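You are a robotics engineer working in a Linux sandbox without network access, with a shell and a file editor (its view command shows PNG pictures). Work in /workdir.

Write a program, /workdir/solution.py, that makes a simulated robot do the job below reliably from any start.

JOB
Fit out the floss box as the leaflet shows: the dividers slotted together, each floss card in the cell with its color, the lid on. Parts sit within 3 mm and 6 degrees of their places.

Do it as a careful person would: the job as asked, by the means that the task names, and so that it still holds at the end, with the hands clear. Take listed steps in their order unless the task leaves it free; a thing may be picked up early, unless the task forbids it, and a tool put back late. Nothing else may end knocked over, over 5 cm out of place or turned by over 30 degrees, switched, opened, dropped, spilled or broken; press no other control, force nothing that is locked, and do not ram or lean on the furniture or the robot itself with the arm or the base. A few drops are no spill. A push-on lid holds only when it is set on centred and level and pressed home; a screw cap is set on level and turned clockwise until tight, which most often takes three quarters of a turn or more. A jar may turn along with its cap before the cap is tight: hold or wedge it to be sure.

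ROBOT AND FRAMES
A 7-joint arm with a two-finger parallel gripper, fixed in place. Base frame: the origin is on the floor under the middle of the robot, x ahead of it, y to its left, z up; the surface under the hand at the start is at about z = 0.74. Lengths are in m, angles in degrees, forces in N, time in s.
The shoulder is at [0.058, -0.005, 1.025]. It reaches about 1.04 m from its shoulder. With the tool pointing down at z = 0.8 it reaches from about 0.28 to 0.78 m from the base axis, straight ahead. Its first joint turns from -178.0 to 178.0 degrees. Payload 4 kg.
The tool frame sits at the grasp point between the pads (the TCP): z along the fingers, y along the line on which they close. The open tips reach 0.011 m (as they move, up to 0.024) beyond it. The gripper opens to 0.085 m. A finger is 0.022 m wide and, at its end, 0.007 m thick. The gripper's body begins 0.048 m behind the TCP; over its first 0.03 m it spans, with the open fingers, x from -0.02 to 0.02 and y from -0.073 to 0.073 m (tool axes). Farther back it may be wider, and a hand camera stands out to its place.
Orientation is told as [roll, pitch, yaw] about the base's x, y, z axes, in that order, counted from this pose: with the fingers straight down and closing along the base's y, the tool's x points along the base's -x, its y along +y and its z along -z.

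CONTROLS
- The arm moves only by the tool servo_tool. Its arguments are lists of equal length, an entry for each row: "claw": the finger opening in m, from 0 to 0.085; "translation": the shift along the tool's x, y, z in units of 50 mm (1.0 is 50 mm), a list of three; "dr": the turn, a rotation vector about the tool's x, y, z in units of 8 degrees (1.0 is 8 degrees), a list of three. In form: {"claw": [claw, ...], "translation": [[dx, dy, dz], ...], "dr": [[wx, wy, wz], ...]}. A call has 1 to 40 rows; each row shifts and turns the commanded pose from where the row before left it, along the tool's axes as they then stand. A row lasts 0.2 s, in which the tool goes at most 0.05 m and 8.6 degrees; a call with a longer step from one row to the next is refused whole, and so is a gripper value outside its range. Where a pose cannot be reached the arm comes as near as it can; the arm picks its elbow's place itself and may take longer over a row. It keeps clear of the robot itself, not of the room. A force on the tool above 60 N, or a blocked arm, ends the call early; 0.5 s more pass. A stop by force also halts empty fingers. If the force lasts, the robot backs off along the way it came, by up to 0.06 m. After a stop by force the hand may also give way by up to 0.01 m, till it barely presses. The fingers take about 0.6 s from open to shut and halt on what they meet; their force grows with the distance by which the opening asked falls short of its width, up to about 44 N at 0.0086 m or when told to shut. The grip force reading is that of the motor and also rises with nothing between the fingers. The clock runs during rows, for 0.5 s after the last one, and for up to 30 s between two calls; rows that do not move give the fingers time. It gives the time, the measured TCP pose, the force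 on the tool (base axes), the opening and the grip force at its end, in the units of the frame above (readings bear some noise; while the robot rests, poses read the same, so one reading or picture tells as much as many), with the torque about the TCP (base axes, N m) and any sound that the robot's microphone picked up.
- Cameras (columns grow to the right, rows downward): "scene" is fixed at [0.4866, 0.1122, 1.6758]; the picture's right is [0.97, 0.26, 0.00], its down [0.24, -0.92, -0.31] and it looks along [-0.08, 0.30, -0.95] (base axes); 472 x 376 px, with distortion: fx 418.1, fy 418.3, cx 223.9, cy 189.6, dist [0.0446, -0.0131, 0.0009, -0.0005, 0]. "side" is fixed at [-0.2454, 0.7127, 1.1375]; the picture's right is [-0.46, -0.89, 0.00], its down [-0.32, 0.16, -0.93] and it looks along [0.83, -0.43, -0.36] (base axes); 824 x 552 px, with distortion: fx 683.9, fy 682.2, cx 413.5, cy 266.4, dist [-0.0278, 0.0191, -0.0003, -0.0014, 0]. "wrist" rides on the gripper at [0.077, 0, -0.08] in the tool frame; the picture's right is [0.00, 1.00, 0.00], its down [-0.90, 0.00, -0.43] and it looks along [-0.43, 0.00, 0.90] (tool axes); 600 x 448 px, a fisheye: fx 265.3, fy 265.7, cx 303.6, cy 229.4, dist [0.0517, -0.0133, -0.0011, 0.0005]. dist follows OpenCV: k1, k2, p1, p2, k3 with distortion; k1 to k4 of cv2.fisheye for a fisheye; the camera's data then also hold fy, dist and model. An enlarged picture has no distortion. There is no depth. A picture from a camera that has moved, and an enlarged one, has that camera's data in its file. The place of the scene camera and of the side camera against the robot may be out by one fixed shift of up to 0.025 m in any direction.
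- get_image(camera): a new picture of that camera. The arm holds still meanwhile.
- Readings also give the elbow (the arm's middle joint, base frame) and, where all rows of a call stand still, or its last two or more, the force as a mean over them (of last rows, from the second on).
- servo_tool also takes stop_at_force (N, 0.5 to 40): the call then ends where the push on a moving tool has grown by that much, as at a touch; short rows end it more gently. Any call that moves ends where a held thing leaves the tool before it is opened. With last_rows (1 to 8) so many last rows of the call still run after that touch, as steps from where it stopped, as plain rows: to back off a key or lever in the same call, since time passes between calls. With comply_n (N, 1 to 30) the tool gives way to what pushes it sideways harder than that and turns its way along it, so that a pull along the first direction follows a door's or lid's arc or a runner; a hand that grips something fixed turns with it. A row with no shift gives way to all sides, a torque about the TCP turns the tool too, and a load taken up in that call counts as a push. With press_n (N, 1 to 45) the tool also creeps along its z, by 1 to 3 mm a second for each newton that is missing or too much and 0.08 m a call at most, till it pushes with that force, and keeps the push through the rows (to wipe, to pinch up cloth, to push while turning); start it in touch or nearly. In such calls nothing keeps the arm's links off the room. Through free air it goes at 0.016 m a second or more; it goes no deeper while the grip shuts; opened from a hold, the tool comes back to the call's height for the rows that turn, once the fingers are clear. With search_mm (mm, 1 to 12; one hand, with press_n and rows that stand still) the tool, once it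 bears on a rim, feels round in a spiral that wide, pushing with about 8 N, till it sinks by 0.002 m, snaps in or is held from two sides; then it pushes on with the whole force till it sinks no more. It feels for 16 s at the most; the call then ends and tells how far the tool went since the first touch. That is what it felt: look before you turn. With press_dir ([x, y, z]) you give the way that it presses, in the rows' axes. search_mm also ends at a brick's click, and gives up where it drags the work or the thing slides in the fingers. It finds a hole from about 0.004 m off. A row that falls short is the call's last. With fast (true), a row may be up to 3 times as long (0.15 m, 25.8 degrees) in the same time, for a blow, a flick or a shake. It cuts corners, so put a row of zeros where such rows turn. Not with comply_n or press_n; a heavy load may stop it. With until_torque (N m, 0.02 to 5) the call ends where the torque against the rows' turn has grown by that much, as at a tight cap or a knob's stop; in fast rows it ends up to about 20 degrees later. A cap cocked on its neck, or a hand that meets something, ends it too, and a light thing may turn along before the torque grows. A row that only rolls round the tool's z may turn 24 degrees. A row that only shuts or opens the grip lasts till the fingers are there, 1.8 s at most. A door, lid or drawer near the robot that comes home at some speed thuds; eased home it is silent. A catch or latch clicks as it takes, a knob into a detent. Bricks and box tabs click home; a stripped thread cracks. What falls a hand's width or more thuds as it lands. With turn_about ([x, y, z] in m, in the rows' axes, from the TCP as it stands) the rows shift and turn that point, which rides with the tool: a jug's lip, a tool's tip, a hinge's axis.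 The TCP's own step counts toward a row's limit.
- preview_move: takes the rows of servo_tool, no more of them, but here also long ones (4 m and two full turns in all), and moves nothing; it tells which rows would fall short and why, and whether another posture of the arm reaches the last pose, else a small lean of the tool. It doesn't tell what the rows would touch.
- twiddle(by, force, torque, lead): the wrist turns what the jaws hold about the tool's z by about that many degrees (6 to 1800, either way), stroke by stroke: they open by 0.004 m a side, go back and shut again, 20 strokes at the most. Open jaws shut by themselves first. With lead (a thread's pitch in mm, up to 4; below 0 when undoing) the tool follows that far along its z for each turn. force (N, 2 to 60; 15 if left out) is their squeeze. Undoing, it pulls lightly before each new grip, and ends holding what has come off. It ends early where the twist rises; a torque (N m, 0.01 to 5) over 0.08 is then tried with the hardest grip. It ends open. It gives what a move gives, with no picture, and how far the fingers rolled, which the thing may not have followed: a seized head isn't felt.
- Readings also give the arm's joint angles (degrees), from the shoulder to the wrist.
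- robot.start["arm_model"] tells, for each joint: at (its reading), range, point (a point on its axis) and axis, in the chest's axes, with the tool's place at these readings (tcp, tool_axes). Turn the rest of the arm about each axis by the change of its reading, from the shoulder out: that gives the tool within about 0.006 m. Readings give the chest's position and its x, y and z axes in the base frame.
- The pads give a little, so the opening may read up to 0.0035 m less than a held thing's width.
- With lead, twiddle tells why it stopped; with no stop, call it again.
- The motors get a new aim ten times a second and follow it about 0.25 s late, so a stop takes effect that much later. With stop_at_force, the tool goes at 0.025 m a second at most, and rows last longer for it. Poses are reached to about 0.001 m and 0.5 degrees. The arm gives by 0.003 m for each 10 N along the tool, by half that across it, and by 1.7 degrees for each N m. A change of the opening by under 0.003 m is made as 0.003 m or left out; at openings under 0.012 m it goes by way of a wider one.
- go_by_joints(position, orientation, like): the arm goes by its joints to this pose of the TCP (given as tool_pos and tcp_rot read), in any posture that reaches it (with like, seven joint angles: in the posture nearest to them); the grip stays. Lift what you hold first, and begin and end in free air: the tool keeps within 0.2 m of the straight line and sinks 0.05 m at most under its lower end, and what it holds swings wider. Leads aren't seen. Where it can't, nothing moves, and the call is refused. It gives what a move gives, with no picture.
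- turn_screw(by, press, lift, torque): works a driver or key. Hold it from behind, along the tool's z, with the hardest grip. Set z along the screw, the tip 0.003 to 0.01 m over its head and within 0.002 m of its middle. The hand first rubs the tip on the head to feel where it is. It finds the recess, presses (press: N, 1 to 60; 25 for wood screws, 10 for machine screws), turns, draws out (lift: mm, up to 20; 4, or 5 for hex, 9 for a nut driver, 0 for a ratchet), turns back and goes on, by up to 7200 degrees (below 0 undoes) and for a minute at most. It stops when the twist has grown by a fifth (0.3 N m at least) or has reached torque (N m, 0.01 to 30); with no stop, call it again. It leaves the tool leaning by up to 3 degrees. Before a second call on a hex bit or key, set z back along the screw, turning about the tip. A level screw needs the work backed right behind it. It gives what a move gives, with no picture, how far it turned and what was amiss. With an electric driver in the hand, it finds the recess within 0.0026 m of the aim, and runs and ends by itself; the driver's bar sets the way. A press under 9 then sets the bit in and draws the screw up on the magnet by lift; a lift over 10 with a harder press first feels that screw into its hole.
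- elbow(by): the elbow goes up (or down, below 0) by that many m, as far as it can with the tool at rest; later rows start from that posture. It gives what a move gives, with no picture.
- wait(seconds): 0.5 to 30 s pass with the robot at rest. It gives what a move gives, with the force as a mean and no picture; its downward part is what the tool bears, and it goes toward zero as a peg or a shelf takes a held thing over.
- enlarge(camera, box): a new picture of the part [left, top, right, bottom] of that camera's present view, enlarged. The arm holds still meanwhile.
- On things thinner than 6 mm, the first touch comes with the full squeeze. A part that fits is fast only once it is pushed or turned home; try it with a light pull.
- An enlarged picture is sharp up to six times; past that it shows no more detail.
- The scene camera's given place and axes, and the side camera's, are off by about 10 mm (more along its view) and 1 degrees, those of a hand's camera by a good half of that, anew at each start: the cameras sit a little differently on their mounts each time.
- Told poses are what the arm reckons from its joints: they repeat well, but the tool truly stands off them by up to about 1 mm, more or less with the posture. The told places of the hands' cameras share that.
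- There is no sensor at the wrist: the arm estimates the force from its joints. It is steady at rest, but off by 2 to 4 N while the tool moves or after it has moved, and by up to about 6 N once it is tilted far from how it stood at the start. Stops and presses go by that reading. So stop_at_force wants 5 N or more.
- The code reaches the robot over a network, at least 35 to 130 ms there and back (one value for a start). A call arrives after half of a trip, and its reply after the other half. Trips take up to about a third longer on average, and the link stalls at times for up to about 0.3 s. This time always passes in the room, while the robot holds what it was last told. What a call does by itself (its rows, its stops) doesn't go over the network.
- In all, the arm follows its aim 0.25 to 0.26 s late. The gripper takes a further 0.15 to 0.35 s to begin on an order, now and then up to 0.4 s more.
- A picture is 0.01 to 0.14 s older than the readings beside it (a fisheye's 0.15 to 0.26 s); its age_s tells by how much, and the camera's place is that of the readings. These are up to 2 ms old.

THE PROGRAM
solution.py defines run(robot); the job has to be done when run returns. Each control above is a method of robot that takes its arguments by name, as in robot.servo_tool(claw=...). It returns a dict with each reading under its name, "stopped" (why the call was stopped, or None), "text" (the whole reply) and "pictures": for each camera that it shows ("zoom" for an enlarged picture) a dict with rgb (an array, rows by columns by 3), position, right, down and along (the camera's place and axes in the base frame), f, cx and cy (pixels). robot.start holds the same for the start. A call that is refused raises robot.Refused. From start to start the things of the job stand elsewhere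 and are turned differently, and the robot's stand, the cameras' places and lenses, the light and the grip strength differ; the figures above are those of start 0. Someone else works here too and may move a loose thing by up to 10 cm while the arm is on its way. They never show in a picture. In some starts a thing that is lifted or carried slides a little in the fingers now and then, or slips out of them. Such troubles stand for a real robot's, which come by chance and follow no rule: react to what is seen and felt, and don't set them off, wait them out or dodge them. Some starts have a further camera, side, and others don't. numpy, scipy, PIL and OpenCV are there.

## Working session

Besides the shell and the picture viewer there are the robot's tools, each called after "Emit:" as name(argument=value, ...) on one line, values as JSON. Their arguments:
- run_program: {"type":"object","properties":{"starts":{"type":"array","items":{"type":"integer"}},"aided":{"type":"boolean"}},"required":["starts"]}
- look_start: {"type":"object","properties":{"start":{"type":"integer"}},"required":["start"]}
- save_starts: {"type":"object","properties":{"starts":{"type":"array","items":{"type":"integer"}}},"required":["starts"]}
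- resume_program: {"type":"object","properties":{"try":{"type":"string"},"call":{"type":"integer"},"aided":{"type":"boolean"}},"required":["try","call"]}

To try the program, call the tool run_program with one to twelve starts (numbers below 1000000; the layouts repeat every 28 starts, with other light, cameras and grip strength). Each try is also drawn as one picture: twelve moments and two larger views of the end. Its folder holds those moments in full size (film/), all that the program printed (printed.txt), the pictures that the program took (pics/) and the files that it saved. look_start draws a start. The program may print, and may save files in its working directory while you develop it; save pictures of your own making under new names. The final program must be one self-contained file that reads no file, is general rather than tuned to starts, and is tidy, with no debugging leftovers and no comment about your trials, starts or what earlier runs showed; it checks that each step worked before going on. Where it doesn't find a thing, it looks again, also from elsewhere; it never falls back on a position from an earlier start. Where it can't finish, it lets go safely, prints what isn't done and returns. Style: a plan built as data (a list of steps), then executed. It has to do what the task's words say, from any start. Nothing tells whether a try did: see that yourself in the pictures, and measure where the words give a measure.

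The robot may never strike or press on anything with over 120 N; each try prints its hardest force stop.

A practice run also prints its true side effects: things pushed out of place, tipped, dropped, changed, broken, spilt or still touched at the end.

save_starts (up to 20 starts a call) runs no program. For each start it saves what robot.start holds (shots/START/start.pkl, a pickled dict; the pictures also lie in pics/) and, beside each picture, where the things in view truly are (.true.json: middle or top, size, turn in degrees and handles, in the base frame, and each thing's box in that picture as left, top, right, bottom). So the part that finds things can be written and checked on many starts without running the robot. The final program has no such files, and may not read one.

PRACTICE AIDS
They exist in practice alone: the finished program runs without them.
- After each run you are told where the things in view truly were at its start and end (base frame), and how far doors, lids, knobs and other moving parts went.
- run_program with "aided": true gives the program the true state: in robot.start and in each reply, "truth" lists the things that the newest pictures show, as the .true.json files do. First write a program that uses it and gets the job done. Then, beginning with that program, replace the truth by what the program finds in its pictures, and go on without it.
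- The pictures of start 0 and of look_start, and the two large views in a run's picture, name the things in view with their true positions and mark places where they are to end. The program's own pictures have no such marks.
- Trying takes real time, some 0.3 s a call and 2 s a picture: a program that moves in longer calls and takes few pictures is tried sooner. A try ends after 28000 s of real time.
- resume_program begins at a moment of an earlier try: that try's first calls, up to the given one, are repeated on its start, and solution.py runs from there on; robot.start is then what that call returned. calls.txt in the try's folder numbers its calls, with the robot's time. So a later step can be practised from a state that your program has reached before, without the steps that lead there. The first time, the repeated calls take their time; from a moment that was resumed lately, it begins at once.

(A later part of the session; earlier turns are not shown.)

View /workdir/dev/scenes0.png

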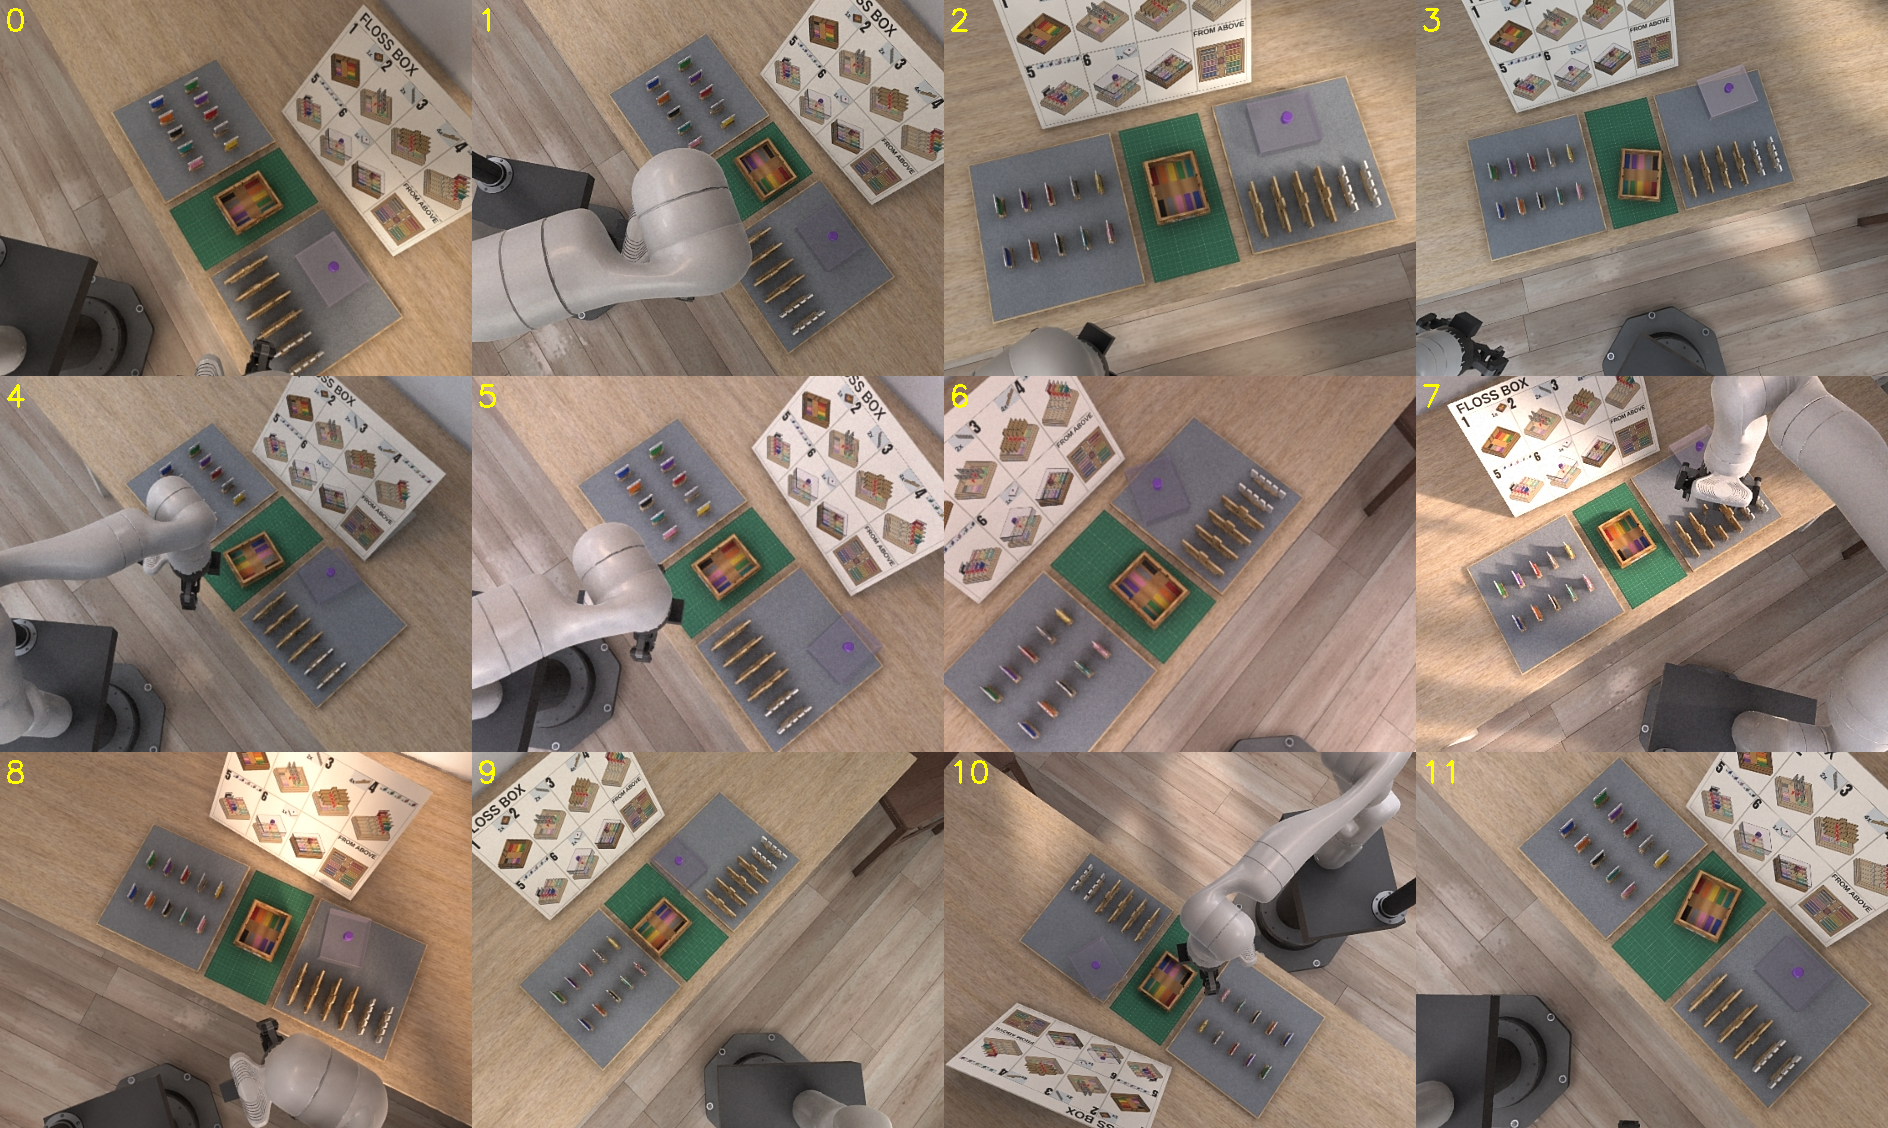

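View /workdir/dev/scenes12.png

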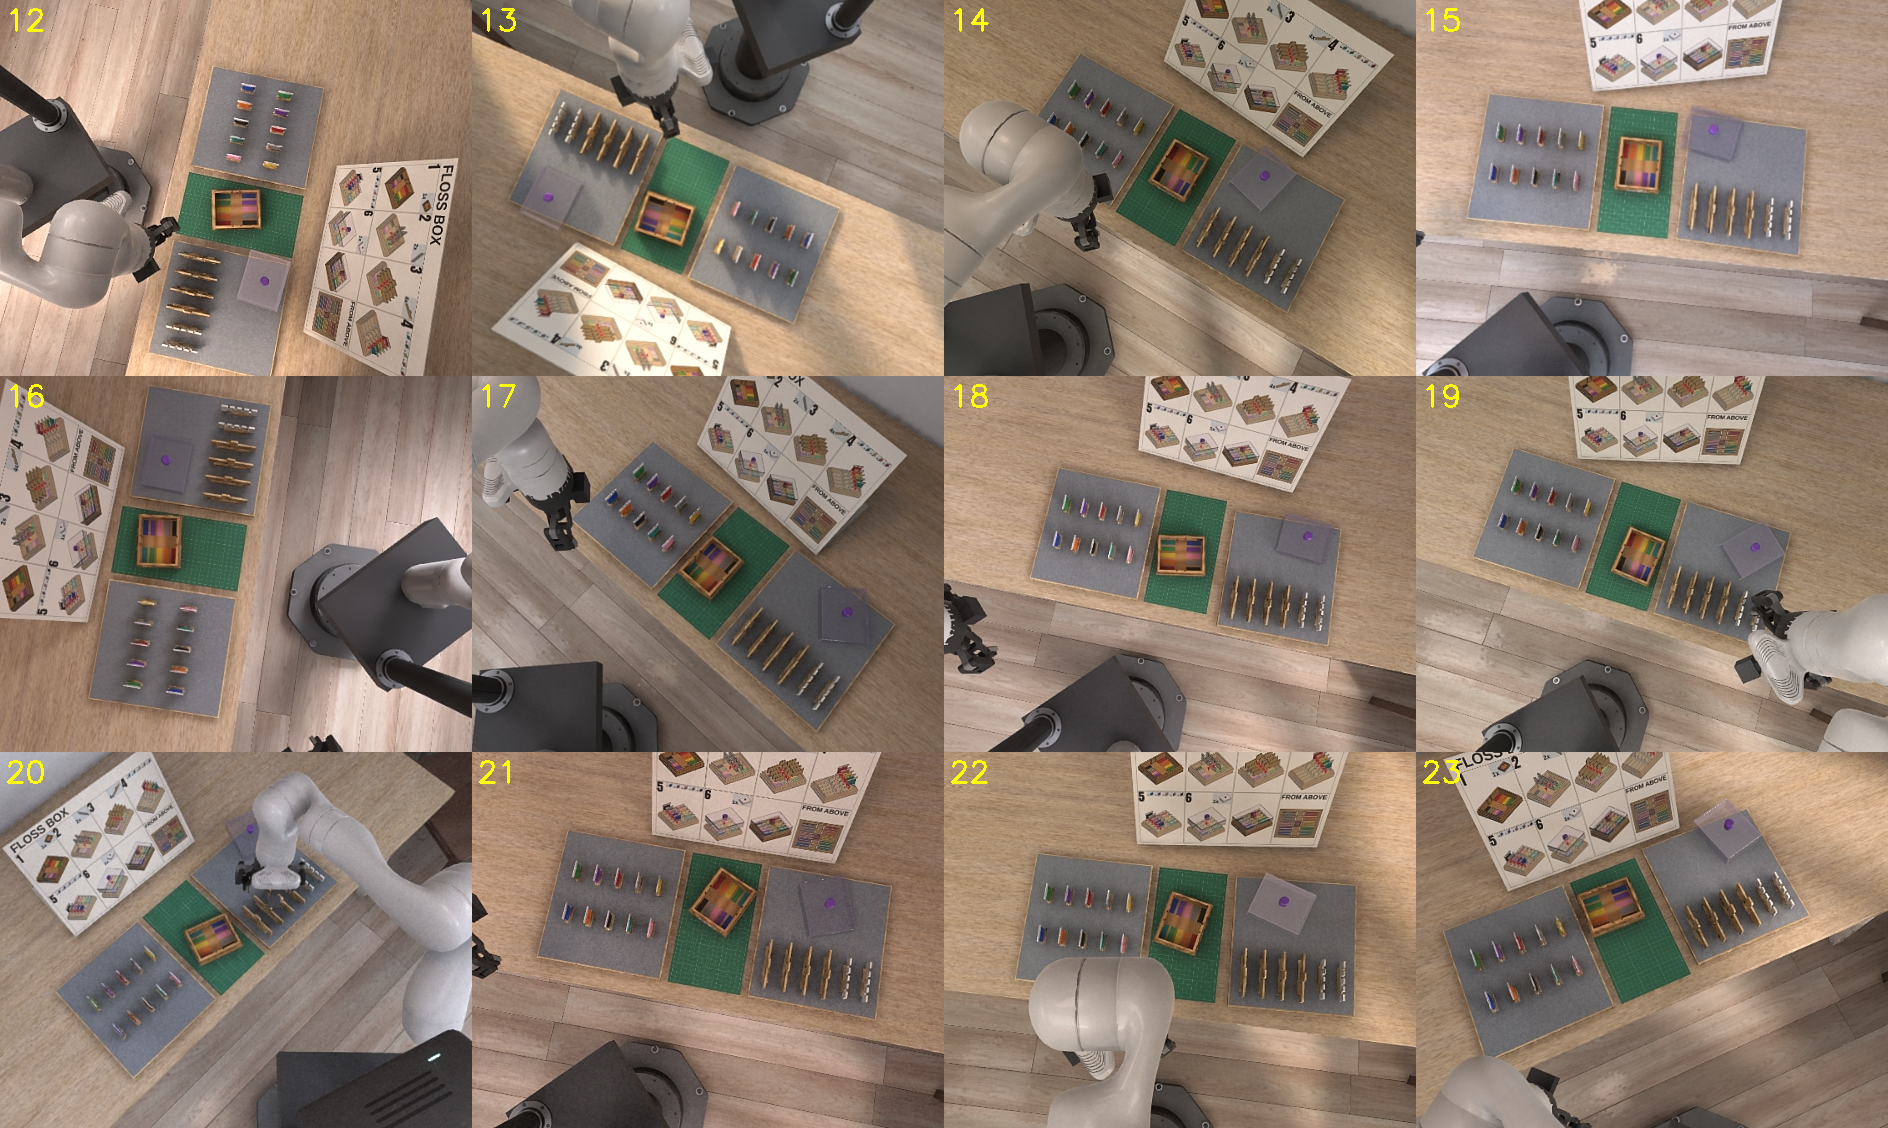

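```bash
cd /workdir; cat > dev/base.py <<'E'
import numpy as np, cv2, pickle, math
from scipy.spatial.transform import Rotation as Rot
R0=np.diag([-1.,1.,-1.])
def rot_of(rpy): return Rot.from_euler('xyz',rpy,degrees=True).as_matrix()@R0
def rpy_of(R): return Rot.from_matrix(R@R0).as_euler('xyz',degrees=True)
class Arm:
    def __init__(s,robot):
        s.r=robot; s.last=robot.start; s.claw=0.085; s.n=0
    @property
    def p(s): return np.array(s.last['tool_pos'],float)
    @property
    def R(s): return rot_of(s.last['tcp_rot'])
    def move(s,p,R=None,claw=None,step=0.045,hold=0,**kw):
        p0,Ra=s.p,s.R
        if R is None: R=Ra
        if claw is not None: s.claw=claw
        rv=Rot.from_matrix(Ra.T@R).as_rotvec()
        n=int(max(1,np.ceil(np.linalg.norm(p-p0)/step),np.ceil(np.degrees(np.linalg.norm(rv))/8)))
        T=[];D=[];Rc=Ra
        for i in range(n):
            T.append((Rc.T@(p-p0)/n/0.05).tolist()); D.append((np.degrees(rv)/n/8).tolist())
            Rc=Rc@Rot.from_rotvec(rv/n).as_matrix()
        T+=[[0,0,0]]*hold; D+=[[0,0,0]]*hold
        s.last=s.r.servo_tool(claw=[s.claw]*len(T),translation=T,dr=D,**kw)
        print('move',np.round(p,4),np.round(rpy_of(R),1),'->',s.last['tool_pos'],s.last['tcp_rot'],s.last['wrist_force'],s.last['gripper_width'],s.last['stopped'],s.last['joint angles'],list(s.last.get('pictures',{})))
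        return s.last
    def save(s,rep,name):
        pickle.dump(rep,open(f'{name}.pkl','wb'))
E
cat dev/base.py > solution.py; cat >> solution.py <<'E'
def run(robot):
    a=Arm(robot)
    r=robot.enlarge(camera='side',box=[0,80,320,380]); print(r['text']); print({k:v for k,v in r['pictures']['zoom'].items() if k!='rgb'}, r['pictures']['zoom']['rgb'].shape)
    a.move(np.array([0.47,0.414,0.98]),rot_of([0,0,45]))
    print(a.last['text'])
    r=robot.get_image(camera='wrist'); a.save(r,'w0'); print(r['text'])
    a.move(np.array([0.50,0.45,1.0]),rot_of([0,-25,45]))
    r=robot.get_image(camera='wrist'); a.save(r,'w1')
    for b in ([150,100,300,212],[300,100,450,212],[150,200,300,312],[300,200,450,312]):
        r=robot.enlarge(camera='wrist',box=b); print(r['text']); print({k:v for k,v in r['pictures']['zoom'].items() if k!='rgb'}, r['pictures']['zoom']['rgb'].shape)
E
```

```text
(no output)
```

Emit:
run_program(starts=[0], aided=true)

```text
start 0: the program ran to its end; ended at 4 s after 9 calls; force stops 0; side effects: none; picture: runs/004_start0/film.png
truly, at the start (base frame, m): floss box middle [0.47, 0.414, 0.758], turned -45.0 degrees; comb strip middle [0.619, 0.145, 0.762], turned 45.0 degrees; comb strip middle [0.649, 0.115, 0.762], turned 45.0 degrees; tab divider middle [0.499, 0.265, 0.769], turned -45.0 degrees; tab divider middle [0.529, 0.235, 0.769], turned -45.0 degrees; tab divider middle [0.558, 0.205, 0.769], turned -45.0 degrees; tab divider middle [0.588, 0.176, 0.769], turned -45.0 degrees; floss card middle [0.337, 0.604, 0.77], turned -45.0 degrees; floss card middle [0.237, 0.569, 0.77], turned -45.0 degrees; floss card middle [0.402, 0.538, 0.77], turned -45.0 degrees; floss card middle [0.272, 0.669, 0.77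], turned -45.0 degrees; floss card middle [0.302, 0.504, 0.77], turned -45.0 degrees; floss card middle [0.27, 0.536, 0.77], turned -45.0 degrees; floss card middle [0.369, 0.571, 0.77], turned -45.0 degrees; floss card middle [0.335, 0.471, 0.77], turned -45.0 degrees; floss card middle [0.304, 0.636, 0.77], turned -45.0 degrees
truly, at the end (base frame, m): floss box middle [0.47, 0.414, 0.758], turned -45.0 degrees; comb strip middle [0.619, 0.145, 0.762], turned 45.0 degrees; comb strip middle [0.649, 0.115, 0.762], turned 45.0 degrees; tab divider middle [0.499, 0.265, 0.769], turned -45.0 degrees; tab divider middle [0.529, 0.235, 0.769], turned -45.0 degrees; tab divider middle [0.558, 0.205, 0.769], turned -45.0 degrees; tab divider middle [0.588, 0.176, 0.769], turned -45.0 degrees; floss card middle [0.337, 0.604, 0.77], turned -45.0 degrees; floss card middle [0.237, 0.569, 0.77], turned -45.0 degrees; floss card middle [0.402, 0.538, 0.77], turned -45.0 degrees; floss card middle [0.272, 0.669, 0.77], turned -45.0 degrees; floss card middle [0.302, 0.504, 0.77], turned -45.0 degrees; floss card middle [0.27, 0.536, 0.77], turned -45.0 degrees; floss card middle [0.369, 0.571, 0.77], turned -45.0 degrees; floss card middle [0.335, 0.471, 0.77], turned -45.0 degrees; floss card middle [0.304, 0.636, 0.77], turned -45.0 degrees
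1.81 times; it has an f, cx and cy of its own
{'position': array([-0.2454,  0.7127,  1.1375]), 'right': array([-0.4619, -0.8869,  0.    ]), 'down': array([-0.3159,  0.1645, -0.9344]), 'along': array([ 0.8288, -0.4316, -0.3561]), 'f': 1241.0, 'cx': 794.8, 'cy': 341.1, 'age_s': 0.121} (549, 824, 3)
move [0.47  0.414 0.98 ] [ 0.  0. 45.] -> [0.4704, 0.4143, 0.9793] [0.1, 0.1, 45.1] [-0.7, -1.0, 1.1] 0.0852 None [23.5, 50.6, -55.6, 58.1, 39.5, 88.0, 157.1] []
time: 2.5
tool_pos: [0.4704, 0.4143, 0.9793]
tcp_rot: [0.1, 0.1, 45.1]
wrist_force: [-0.7, -1.0, 1.1]
moment: [0.28, 0.08, -0.13]
gripper_width: 0.0852
gripper_force: 0.0
joint angles: [23.5, 50.6, -55.6, 58.1, 39.5, 88.0, 157.1]
elbow: [0.3579, 0.121, 1.2959]
joints allow a turn about the tool's z of: [360.0, -20.0]
chest position: [0.0002, -0.0001, 1.0247]
chest axes: [[1.0, 0.0001, 0.0], [-0.0001, 1.0, 0.0], [0.0, 0.0, 1.0]]
taken
move [0.5  0.45 1.  ] [  0. -25.  45.] -> [0.4993, 0.449, 1.0007] [-0.2, -24.9, 44.9] [-2.0, -1.8, 2.1] 0.0852 None [15.2, 40.5, -56.9, 80.4, 48.1, 55.8, 146.0] []
3.31 times; it has an f, cx and cy of its own
{'position': array([0.4251, 0.3756, 1.0428]), 'right': array([-0.7053,  0.7089, -0.0037]), 'down': array([0.45  , 0.4516, 0.7704]), 'along': array([ 0.5478,  0.5416, -0.6376]), 'f': 878.0, 'cx': 611.8, 'cy': 585.8, 'age_s': 0.22} (600, 600, 3)
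3.37 times; it has an f, cx and cy of its own
{'position': array([0.4251, 0.3756, 1.0428]), 'right': array([-0.7052,  0.709 , -0.0036]), 'down': array([0.45  , 0.4515, 0.7704]), 'along': array([ 0.5479,  0.5416, -0.6375]), 'f': 894.1, 'cx': 12.9, 'cy': 588.1, 'age_s': 0.21} (600, 600, 3)
3.48 times; it has an f, cx and cy of its own
{'position': array([0.4252, 0.3756, 1.0428]), 'right': array([-0.7051,  0.7091, -0.0035]), 'down': array([0.4501, 0.4514, 0.7704]), 'along': array([ 0.5479,  0.5416, -0.6375]), 'f': 924.5, 'cx': 612.5, 'cy': 192.5, 'age_s': 0.214} (600, 600, 3)
3.54 times; it has an f, cx and cy of its own
{'position': array([0.4252, 0.3756, 1.0427]), 'right': array([-0.7051,  0.7091, -0.0034]), 'down': array([0.4501, 0.4514, 0.7704]), 'along': array([ 0.5479,  0.5417, -0.6375]), 'f': 938.8, 'cx': 13.1, 'cy': 191.9, 'age_s': 0.194} (600, 600, 3)
```

```bash
cd /workdir; ls -R runs/004_start0; cat runs/004_start0/calls.txt
```

```text
runs/004_start0:
calls.txt
film
film.png
pics
printed.txt
solution.py
w0.pkl
w1.pkl

runs/004_start0/film:
00_0s.png
01_0s.png
02_0s.png
03_0s.png
04_0s.png
05_0s.png
06_4s.png
07_4s.png
08_4s.png
09_4s.png
10_4s.png
11_4s.png

runs/004_start0/pics:
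000_scene.json
000_scene.png
000_side.json
000_side.png
000_wrist.json
000_wrist.png
001_zoom.json
001_zoom.png
003_wrist.json
003_wrist.png
005_wrist.json
005_wrist.png
006_zoom.json
006_zoom.png
007_zoom.json
007_zoom.png
008_zoom.json
008_zoom.png
009_zoom.json
009_zoom.png
1 0.1 s enlarge
2 2.5 s servo_tool
3 2.5 s get_image
4 3.9 s servo_tool
5 4.0 s get_image
6 4.0 s enlarge
7 4.1 s enlarge
8 4.2 s enlarge
9 4.3 s enlarge
```

View /workdir/runs/004_start0/film.png

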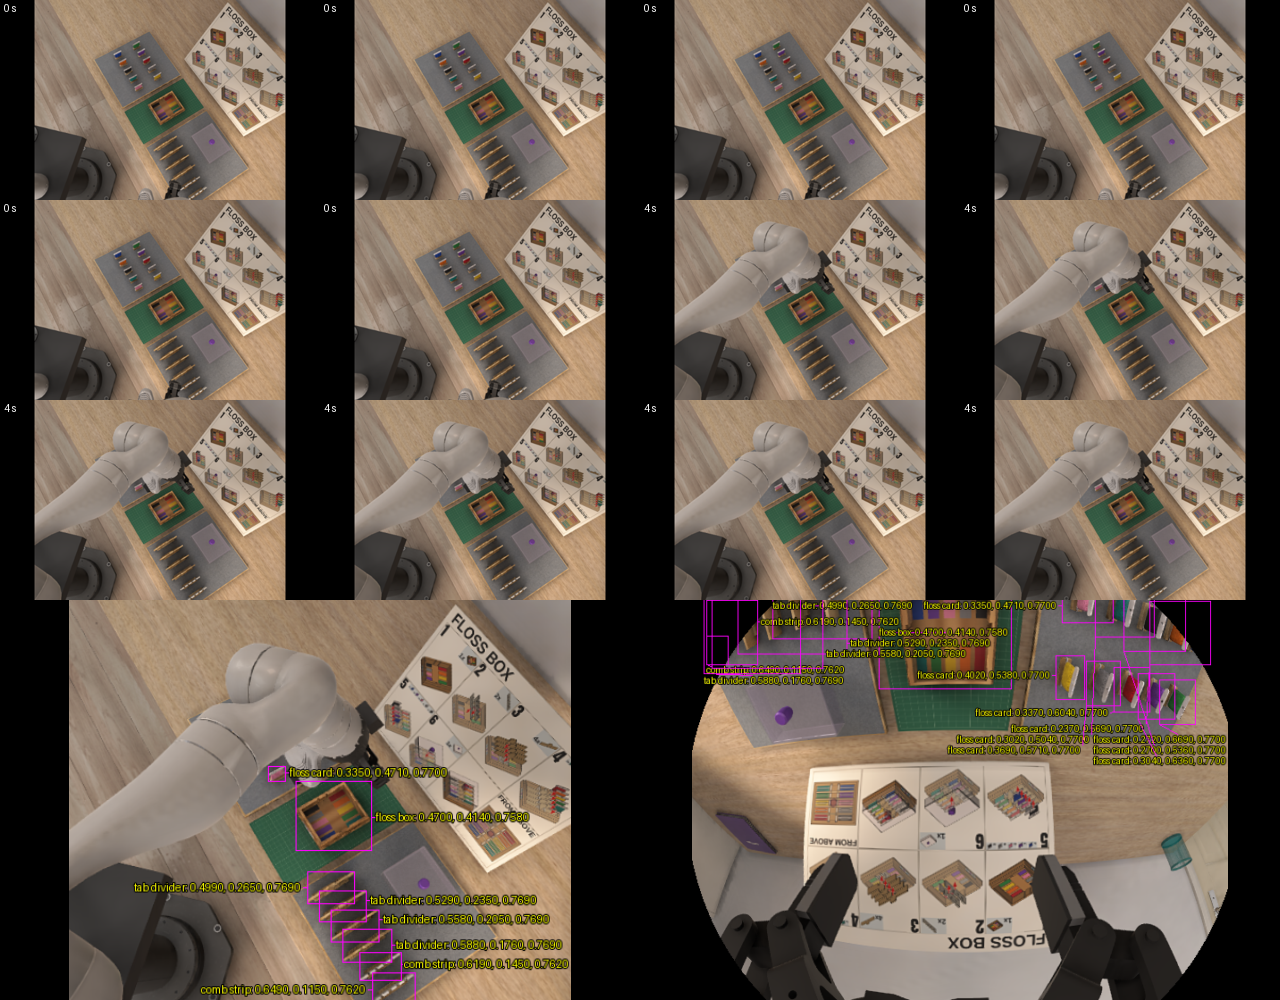

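```bash
cd /workdir; cat dev/base.py > solution.py; cat >> solution.py <<'E'
def run(robot):
    a=Arm(robot)
    a.move(np.array([0.47,0.414,0.98]),rot_of([0,0,45]))
    a.move(np.array([0.50,0.45,1.0]),rot_of([0,-25,45]))
    a.move(np.array([0.56,0.51,0.98]),rot_of([0,-30,45]))
    r=robot.get_image(camera='wrist'); a.save(r,'w1')
    for y in (140,240):
      for x in (100,190,280,370):
        r=robot.enlarge(camera='wrist',box=[x,y,x+110,y+110])
E
```

```text
(no output)
```

Emit:
run_program(starts=[0], aided=true)

```text
start 0: the program ran to its end; ended at 6 s after 12 calls; force stops 0; side effects: none; picture: runs/005_start0/film.png
truly, at the start (base frame, m): floss box middle [0.47, 0.414, 0.758], turned -45.0 degrees; comb strip middle [0.619, 0.145, 0.762], turned 45.0 degrees; comb strip middle [0.649, 0.115, 0.762], turned 45.0 degrees; tab divider middle [0.499, 0.265, 0.769], turned -45.0 degrees; tab divider middle [0.529, 0.235, 0.769], turned -45.0 degrees; tab divider middle [0.558, 0.205, 0.769], turned -45.0 degrees; tab divider middle [0.588, 0.176, 0.769], turned -45.0 degrees; floss card middle [0.337, 0.604, 0.77], turned -45.0 degrees; floss card middle [0.237, 0.569, 0.77], turned -45.0 degrees; floss card middle [0.402, 0.538, 0.77], turned -45.0 degrees; floss card middle [0.272, 0.669, 0.77], turned -45.0 degrees; floss card middle [0.302, 0.504, 0.77], turned -45.0 degrees; floss card middle [0.27, 0.536, 0.77], turned -45.0 degrees; floss card middle [0.369, 0.571, 0.77], turned -45.0 degrees; floss card middle [0.335, 0.471, 0.77], turned -45.0 degrees; floss card middle [0.304, 0.636, 0.77], turned -45.0 degrees
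truly, at the end (base frame, m): floss box middle [0.47, 0.414, 0.758], turned -45.0 degrees; comb strip middle [0.619, 0.145, 0.762], turned 45.0 degrees; comb strip middle [0.649, 0.115, 0.762], turned 45.0 degrees; tab divider middle [0.499, 0.265, 0.769], turned -45.0 degrees; tab divider middle [0.529, 0.235, 0.769], turned -45.0 degrees; tab divider middle [0.558, 0.205, 0.769], turned -45.0 degrees; tab divider middle [0.588, 0.176, 0.769], turned -45.0 degrees; floss card middle [0.337, 0.604, 0.77], turned -45.0 degrees; floss card middle [0.237, 0.569, 0.77], turned -45.0 degrees; floss card middle [0.402, 0.538, 0.77], turned -45.0 degrees; floss card middle [0.272, 0.669, 0.77], turned -45.0 degrees; floss card middle [0.302, 0.504, 0.77], turned -45.0 degrees; floss card middle [0.27, 0.536, 0.77], turned -45.0 degrees; floss card middle [0.369, 0.571, 0.77], turned -45.0 degrees; floss card middle [0.335, 0.471, 0.77], turned -45.0 degrees; floss card middle [0.304, 0.636, 0.77], turned -45.0 degrees
move [0.47  0.414 0.98 ] [ 0.  0. 45.] -> [0.4701, 0.4143, 0.9797] [-0.1, 0.1, 44.9] [-0.3, -1.0, 1.1] 0.0852 None [23.7, 50.5, -55.5, 58.1, 39.6, 88.1, 156.9] []
move [0.5  0.45 1.  ] [  0. -25.  45.] -> [0.4993, 0.4494, 1.0011] [0.2, -25.3, 45.0] [-1.5, -2.3, 2.6] 0.0852 None [14.6, 40.4, -57.2, 80.9, 48.0, 55.0, 146.2] []
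move [0.56 0.51 0.98] [  0. -30.  45.] -> [0.5608, 0.5105, 0.979] [-0.1, -29.6, 45.0] [-1.5, -1.0, 2.3] 0.0852 None [21.3, 49.5, -53.9, 68.7, 54.6, 53.6, 147.2] []
```

```bash
cd /workdir; cat > dev/mont.py <<'E'
import sys,cv2,numpy as np
# mont.py out cols size [rot] files...
out,cols,size=sys.argv[1],int(sys.argv[2]),int(sys.argv[3]); fs=sys.argv[4:]
rot=fs[0]=='rot'
if rot: fs=fs[1:]
ims=[]
for f in fs:
    im=cv2.imread(f)
    if rot: im=im[::-1,::-1]
    s=size/max(im.shape[:2]); im=cv2.resize(im,None,fx=s,fy=s,interpolation=cv2.INTER_AREA if s<1 else cv2.INTER_CUBIC)
    cv2.putText(im,f.split('/')[-1][:-4],(3,14),0,0.45,(0,255,255),1); ims.append(im)
H=max(i.shape[0] for i in ims); W=max(i.shape[1] for i in ims)
rows=(len(ims)+cols-1)//cols; M=np.zeros((rows*H,cols*W,3),np.uint8)
for k,i in enumerate(ims): M[k//cols*H:k//cols*H+i.shape[0],k%cols*W:k%cols*W+i.shape[1]]=i
cv2.imwrite(out,M)
E
python3 dev/mont.py dev/a.png 4 480 rot $(ls -r runs/005_start0/pics/*zoom.png)
```

```text
(no output)
```

View /workdir/dev/a.png

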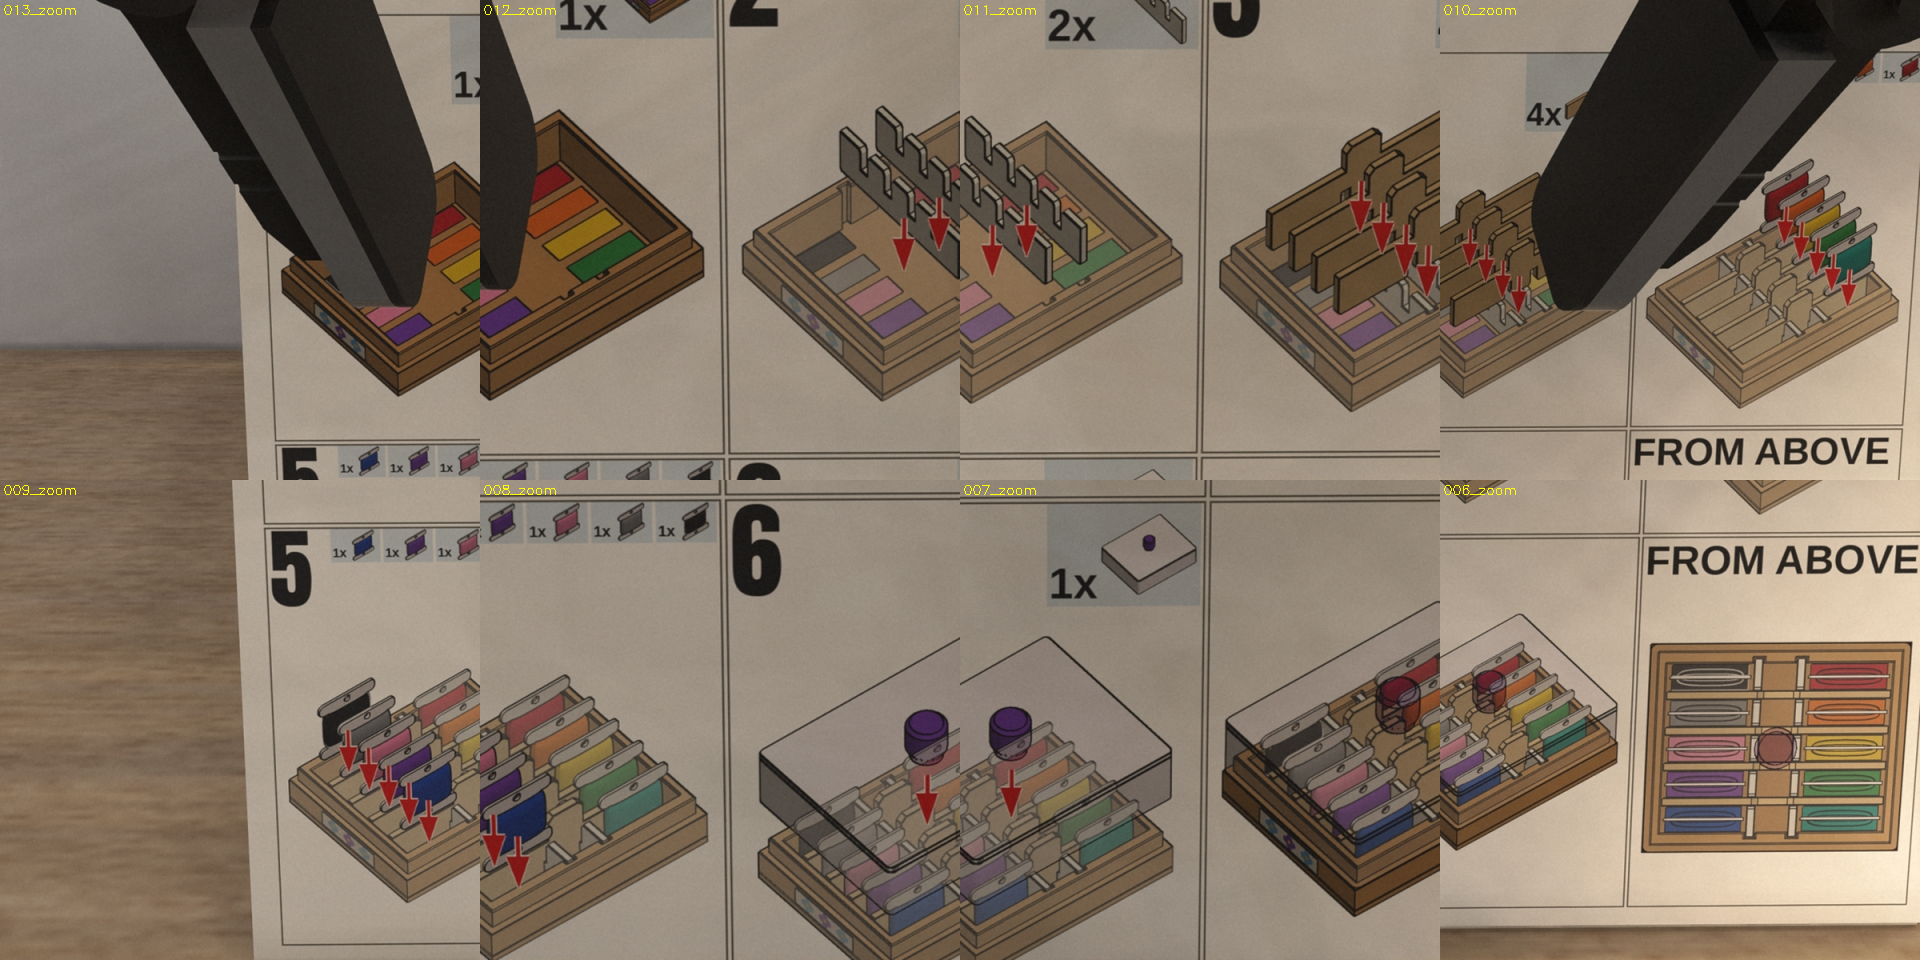

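```bash
cd /workdir; cat >> dev/base.py <<'E'
def project(cam,P):
    P=np.atleast_2d(P)-cam['position']
    x,y,z=P@cam['right'],P@cam['down'],P@cam['along']
    fx=cam['f']; fy=cam.get('fy',fx); m=cam.get('model')
    if m=='fisheye':
        r=np.hypot(x,y)+1e-12; t=np.arctan2(r,z); k=cam['dist']
        td=t*(1+k[0]*t**2+k[1]*t**4+k[2]*t**6+k[3]*t**8); u,v=x/r*td,y/r*td
    else:
        u,v=x/z,y/z
        if m=='radial':
            k1,k2,p1,p2,k3=cam['dist']; r2=u*u+v*v; g=1+k1*r2+k2*r2*r2+k3*r2**3
            u,v=u*g+2*p1*u*v+p2*(r2+2*u*u), v*g+p1*(r2+2*v*v)+2*p2*u*v
    return np.c_[fx*u+cam['cx'],fy*v+cam['cy']]
def wristcam(a):
    c=dict(a.r.start['pictures']['wrist']); R=rot_of(a.r.start['tcp_rot']); p=np.array(a.r.start['tool_pos'])
    for k in('right','down','along'): c[k]=a.R@R.T@c[k]
    c['position']=a.p+a.R@R.T@(c['position']-p); return c
def zoom(a,P,rad,name):
    c=wristcam(a); uv=project(c,P)[0]; d=np.linalg.norm(P-c['position']); h=rad/d*c['f']
    box=[int(max(0,uv[0]-h)),int(max(0,uv[1]-h)),int(min(600,uv[0]+h)),int(min(448,uv[1]+h))]
    r=a.r.enlarge(camera='wrist',box=box); z=r['pictures']['zoom']
    print(name,box,r['text'],z['f'],z['cx'],z['cy'],z['rgb'].shape)
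    r['pose']=(a.p,a.R); a.save(r,name); cv2.imwrite(name+'.png',z['rgb'][:,:,::-1]); return r
def campose(P,yaw,tilt,dist):
    "tool pose which has the camera look at P from dist, camera axis tilt deg from vertical"
    R=rot_of([0,-(tilt-25.4),yaw]); al=R@np.array([-0.43,0,0.903]); c=P-al*dist
    return c-R@np.array([0.077,0,-0.08]),R
E
cat dev/base.py > solution.py; cat >> solution.py <<'E'
def run(robot):
    a=Arm(robot)
    B=np.array([0.47,0.414,0.758])
    def view(P,yaw,tilt,dist,rad,name):
        P=np.array(P); p,R=campose(P,yaw,tilt,dist)
        a.move(np.array([a.p[0],a.p[1],max(0.9,a.p[2])])); a.move(np.array([p[0],p[1],max(0.9,p[2])]),R); a.move(p,R,hold=2)
        zoom(a,P,rad,name)
    view(B,45,0,0.22,0.075,'box_top')
    view(B,45,35,0.2,0.075,'box_a')
    view(B,135,35,0.2,0.075,'box_b')
    view([0.335, 0.471, 0.77],135,50,0.19,0.035,'card_a')
    view([0.335, 0.471, 0.77],45,40,0.19,0.035,'card_b')
    view([0.335, 0.471, 0.77],45,0,0.19,0.035,'card_top')
    view([0.499, 0.265, 0.769],45,0,0.2,0.06,'div_top')
    view([0.499, 0.265, 0.769],45,40,0.2,0.06,'div_b')
    view([0.649, 0.115, 0.762],45,0,0.2,0.06,'comb_top')
    view([0.649, 0.115, 0.762],135,50,0.2,0.06,'comb_a')
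    view([0.588, 0.176, 0.769],135,45,0.2,0.06,'div_a')
    view([0.66, 0.29, 0.769],135,45,0.22,0.09,'lid_a')
    view([0.66, 0.29, 0.769],45,15,0.22,0.09,'lid_top')
E
```

```text
(no output)
```

Emit:
run_program(starts=[0], aided=true)

```text
start 0: the program ran to its end; ended at 47 s after 52 calls; force stops 0; side effects: none; picture: runs/006_start0/film.png
truly, at the start (base frame, m): floss box middle [0.47, 0.414, 0.758], turned -45.0 degrees; comb strip middle [0.619, 0.145, 0.762], turned 45.0 degrees; comb strip middle [0.649, 0.115, 0.762], turned 45.0 degrees; tab divider middle [0.499, 0.265, 0.769], turned -45.0 degrees; tab divider middle [0.529, 0.235, 0.769], turned -45.0 degrees; tab divider middle [0.558, 0.205, 0.769], turned -45.0 degrees; tab divider middle [0.588, 0.176, 0.769], turned -45.0 degrees; floss card middle [0.337, 0.604, 0.77], turned -45.0 degrees; floss card middle [0.237, 0.569, 0.77], turned -45.0 degrees; floss card middle [0.402, 0.538, 0.77], turned -45.0 degrees; floss card middle [0.272, 0.669, 0.77], turned -45.0 degrees; floss card middle [0.302, 0.504, 0.77], turned -45.0 degrees; floss card middle [0.27, 0.536, 0.77], turned -45.0 degrees; floss card middle [0.369, 0.571, 0.77], turned -45.0 degrees; floss card middle [0.335, 0.471, 0.77], turned -45.0 degrees; floss card middle [0.304, 0.636, 0.77], turned -45.0 degrees
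truly, at the end (base frame, m): floss box middle [0.47, 0.414, 0.758], turned -45.0 degrees; comb strip middle [0.619, 0.145, 0.762], turned 45.0 degrees; comb strip middle [0.649, 0.115, 0.762], turned 45.0 degrees; tab divider middle [0.499, 0.265, 0.769], turned -45.0 degrees; tab divider middle [0.529, 0.235, 0.769], turned -45.0 degrees; tab divider middle [0.558, 0.205, 0.769], turned -45.0 degrees; tab divider middle [0.588, 0.176, 0.769], turned -45.0 degrees; floss card middle [0.337, 0.604, 0.77], turned -45.0 degrees; floss card middle [0.237, 0.569, 0.77], turned -45.0 degrees; floss card middle [0.402, 0.538, 0.77], turned -45.0 degrees; floss card middle [0.272, 0.669, 0.77], turned -45.0 degrees; floss card middle [0.302, 0.504, 0.77], turned -45.0 degrees; floss card middle [0.27, 0.536, 0.77], turned -45.0 degrees; floss card middle [0.369, 0.571, 0.77], turned -45.0 degrees; floss card middle [0.335, 0.471, 0.77], turned -45.0 degrees; floss card middle [0.304, 0.636, 0.77], turned -45.0 degrees
11.3 602.5 339.8 (600, 600, 3)
move [0.6171 0.1684 0.9   ] [-0.1 14.  44.7] -> [0.6169, 0.1681, 0.8995] [-0.1, 14.0, 44.7] [-0.5, -1.2, 0.8] 0.0852 None [0.6, 77.8, -97.2, 47.0, 84.8, 117.5, 175.5] []
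move [0.6844 0.0796 0.9   ] [  0.  -24.6 135. ] -> [0.6168, 0.1681, 0.8998] [-0.4, 13.5, 45.2] [1.1, -2.1, 0.7] 0.0852 None [0.2, 77.7, -97.3, 48.1, 84.8, 117.1, 175.4] []
move [0.6844 0.0796 0.8497] [  0.  -24.6 135. ] -> [0.6158, 0.168, 0.8998] [-0.4, 13.5, 45.1] [0.7, -1.6, 1.0] 0.0852 None [0.1, 77.7, -97.3, 48.4, 84.7, 117.1, 175.1] []
comb_a [174, 156, 303, 285] 4.23 times; it has an f, cx and cy of its own 1121.1 602.5 342.5 (600, 600, 3)
move [0.6158 0.168  0.9   ] [-0.4 13.5 45.1] -> [0.6158, 0.168, 0.8998] [-0.4, 13.6, 45.1] [0.7, -1.7, 1.2] 0.0852 None [0.1, 77.7, -97.3, 48.4, 84.7, 117.1, 175.1] []
move [0.6179 0.1461 0.9   ] [  0.  -19.6 135. ] -> [0.6146, 0.1675, 0.9] [-0.2, 12.9, 46.2] [0.7, -0.4, -0.7] 0.0852 None [-0.5, 78.4, -99.6, 49.9, 86.2, 117.6, 175.1] []
move [0.6179 0.1461 0.8608] [  0.  -19.6 135. ] -> [0.614, 0.1671, 0.8987] [-0.2, 12.9, 46.7] [0.7, -0.1, -0.3] 0.0852 None [-0.7, 78.5, -99.5, 50.4, 86.1, 117.5, 175.3] []
div_a [265, 155, 402, 292] 4.13 times; it has an f, cx and cy of its own 1095.1 165.2 326.9 (600, 600, 3)
move [0.614  0.1671 0.9   ] [-0.2 12.9 46.7] -> [0.6137, 0.1674, 0.9] [-0.2, 12.9, 46.7] [0.2, 0.2, -0.5] 0.0852 None [-0.6, 78.3, -99.5, 50.3, 86.0, 117.5, 175.4] []
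move [0.6999 0.2501 0.9   ] [  0.  -19.6 135. ] -> [0.6137, 0.1683, 0.9] [-0.2, 12.9, 46.7] [0.4, 0.0, 1.0] 0.0852 None [-0.5, 78.3, -99.5, 50.3, 86.0, 117.5, 175.3] []
move [0.6999 0.2501 0.8749] [  0.  -19.6 135. ] -> [0.6136, 0.1683, 0.9002] [-0.1, 12.2, 47.3] [-0.2, 0.1, 1.2] 0.0852 None [-1.1, 78.3, -99.8, 51.3, 85.9, 117.0, 175.3] []
lid_a [269, 264, 432, 427] 2.68 times; it has an f, cx and cy of its own 711.6 130.0 -93.9 (600, 600, 3)
move [0.6136 0.1683 0.9002] [-0.1 12.2 47.3] -> [0.6136, 0.1681, 0.9001] [-0.1, 12.2, 47.2] [-0.2, 0.1, 1.3] 0.0852 None [-1.1, 78.3, -99.8, 51.3, 85.9, 117.0, 175.3] []
move [0.6629 0.2929 0.9   ] [ 0.  10.4 45. ] -> [0.6162, 0.1803, 0.8992] [-0.3, 12.0, 47.1] [-0.4, 0.1, 1.5] 0.0852 None [0.7, 78.8, -100.7, 49.4, 87.6, 117.3, 175.4] []
move [0.6629 0.2929 0.8889] [ 0.  10.4 45. ] -> [0.6195, 0.1909, 0.8982] [-0.3, 12.0, 46.6] [-0.1, 1.2, 0.5] 0.0852 None [2.6, 79.1, -101.4, 47.0, 89.0, 117.6, 175.7] []
lid_top [257, 244, 429, 416] 2.70 times; it has an f, cx and cy of its own 715.5 158.8 -39.9 (600, 600, 3)
```

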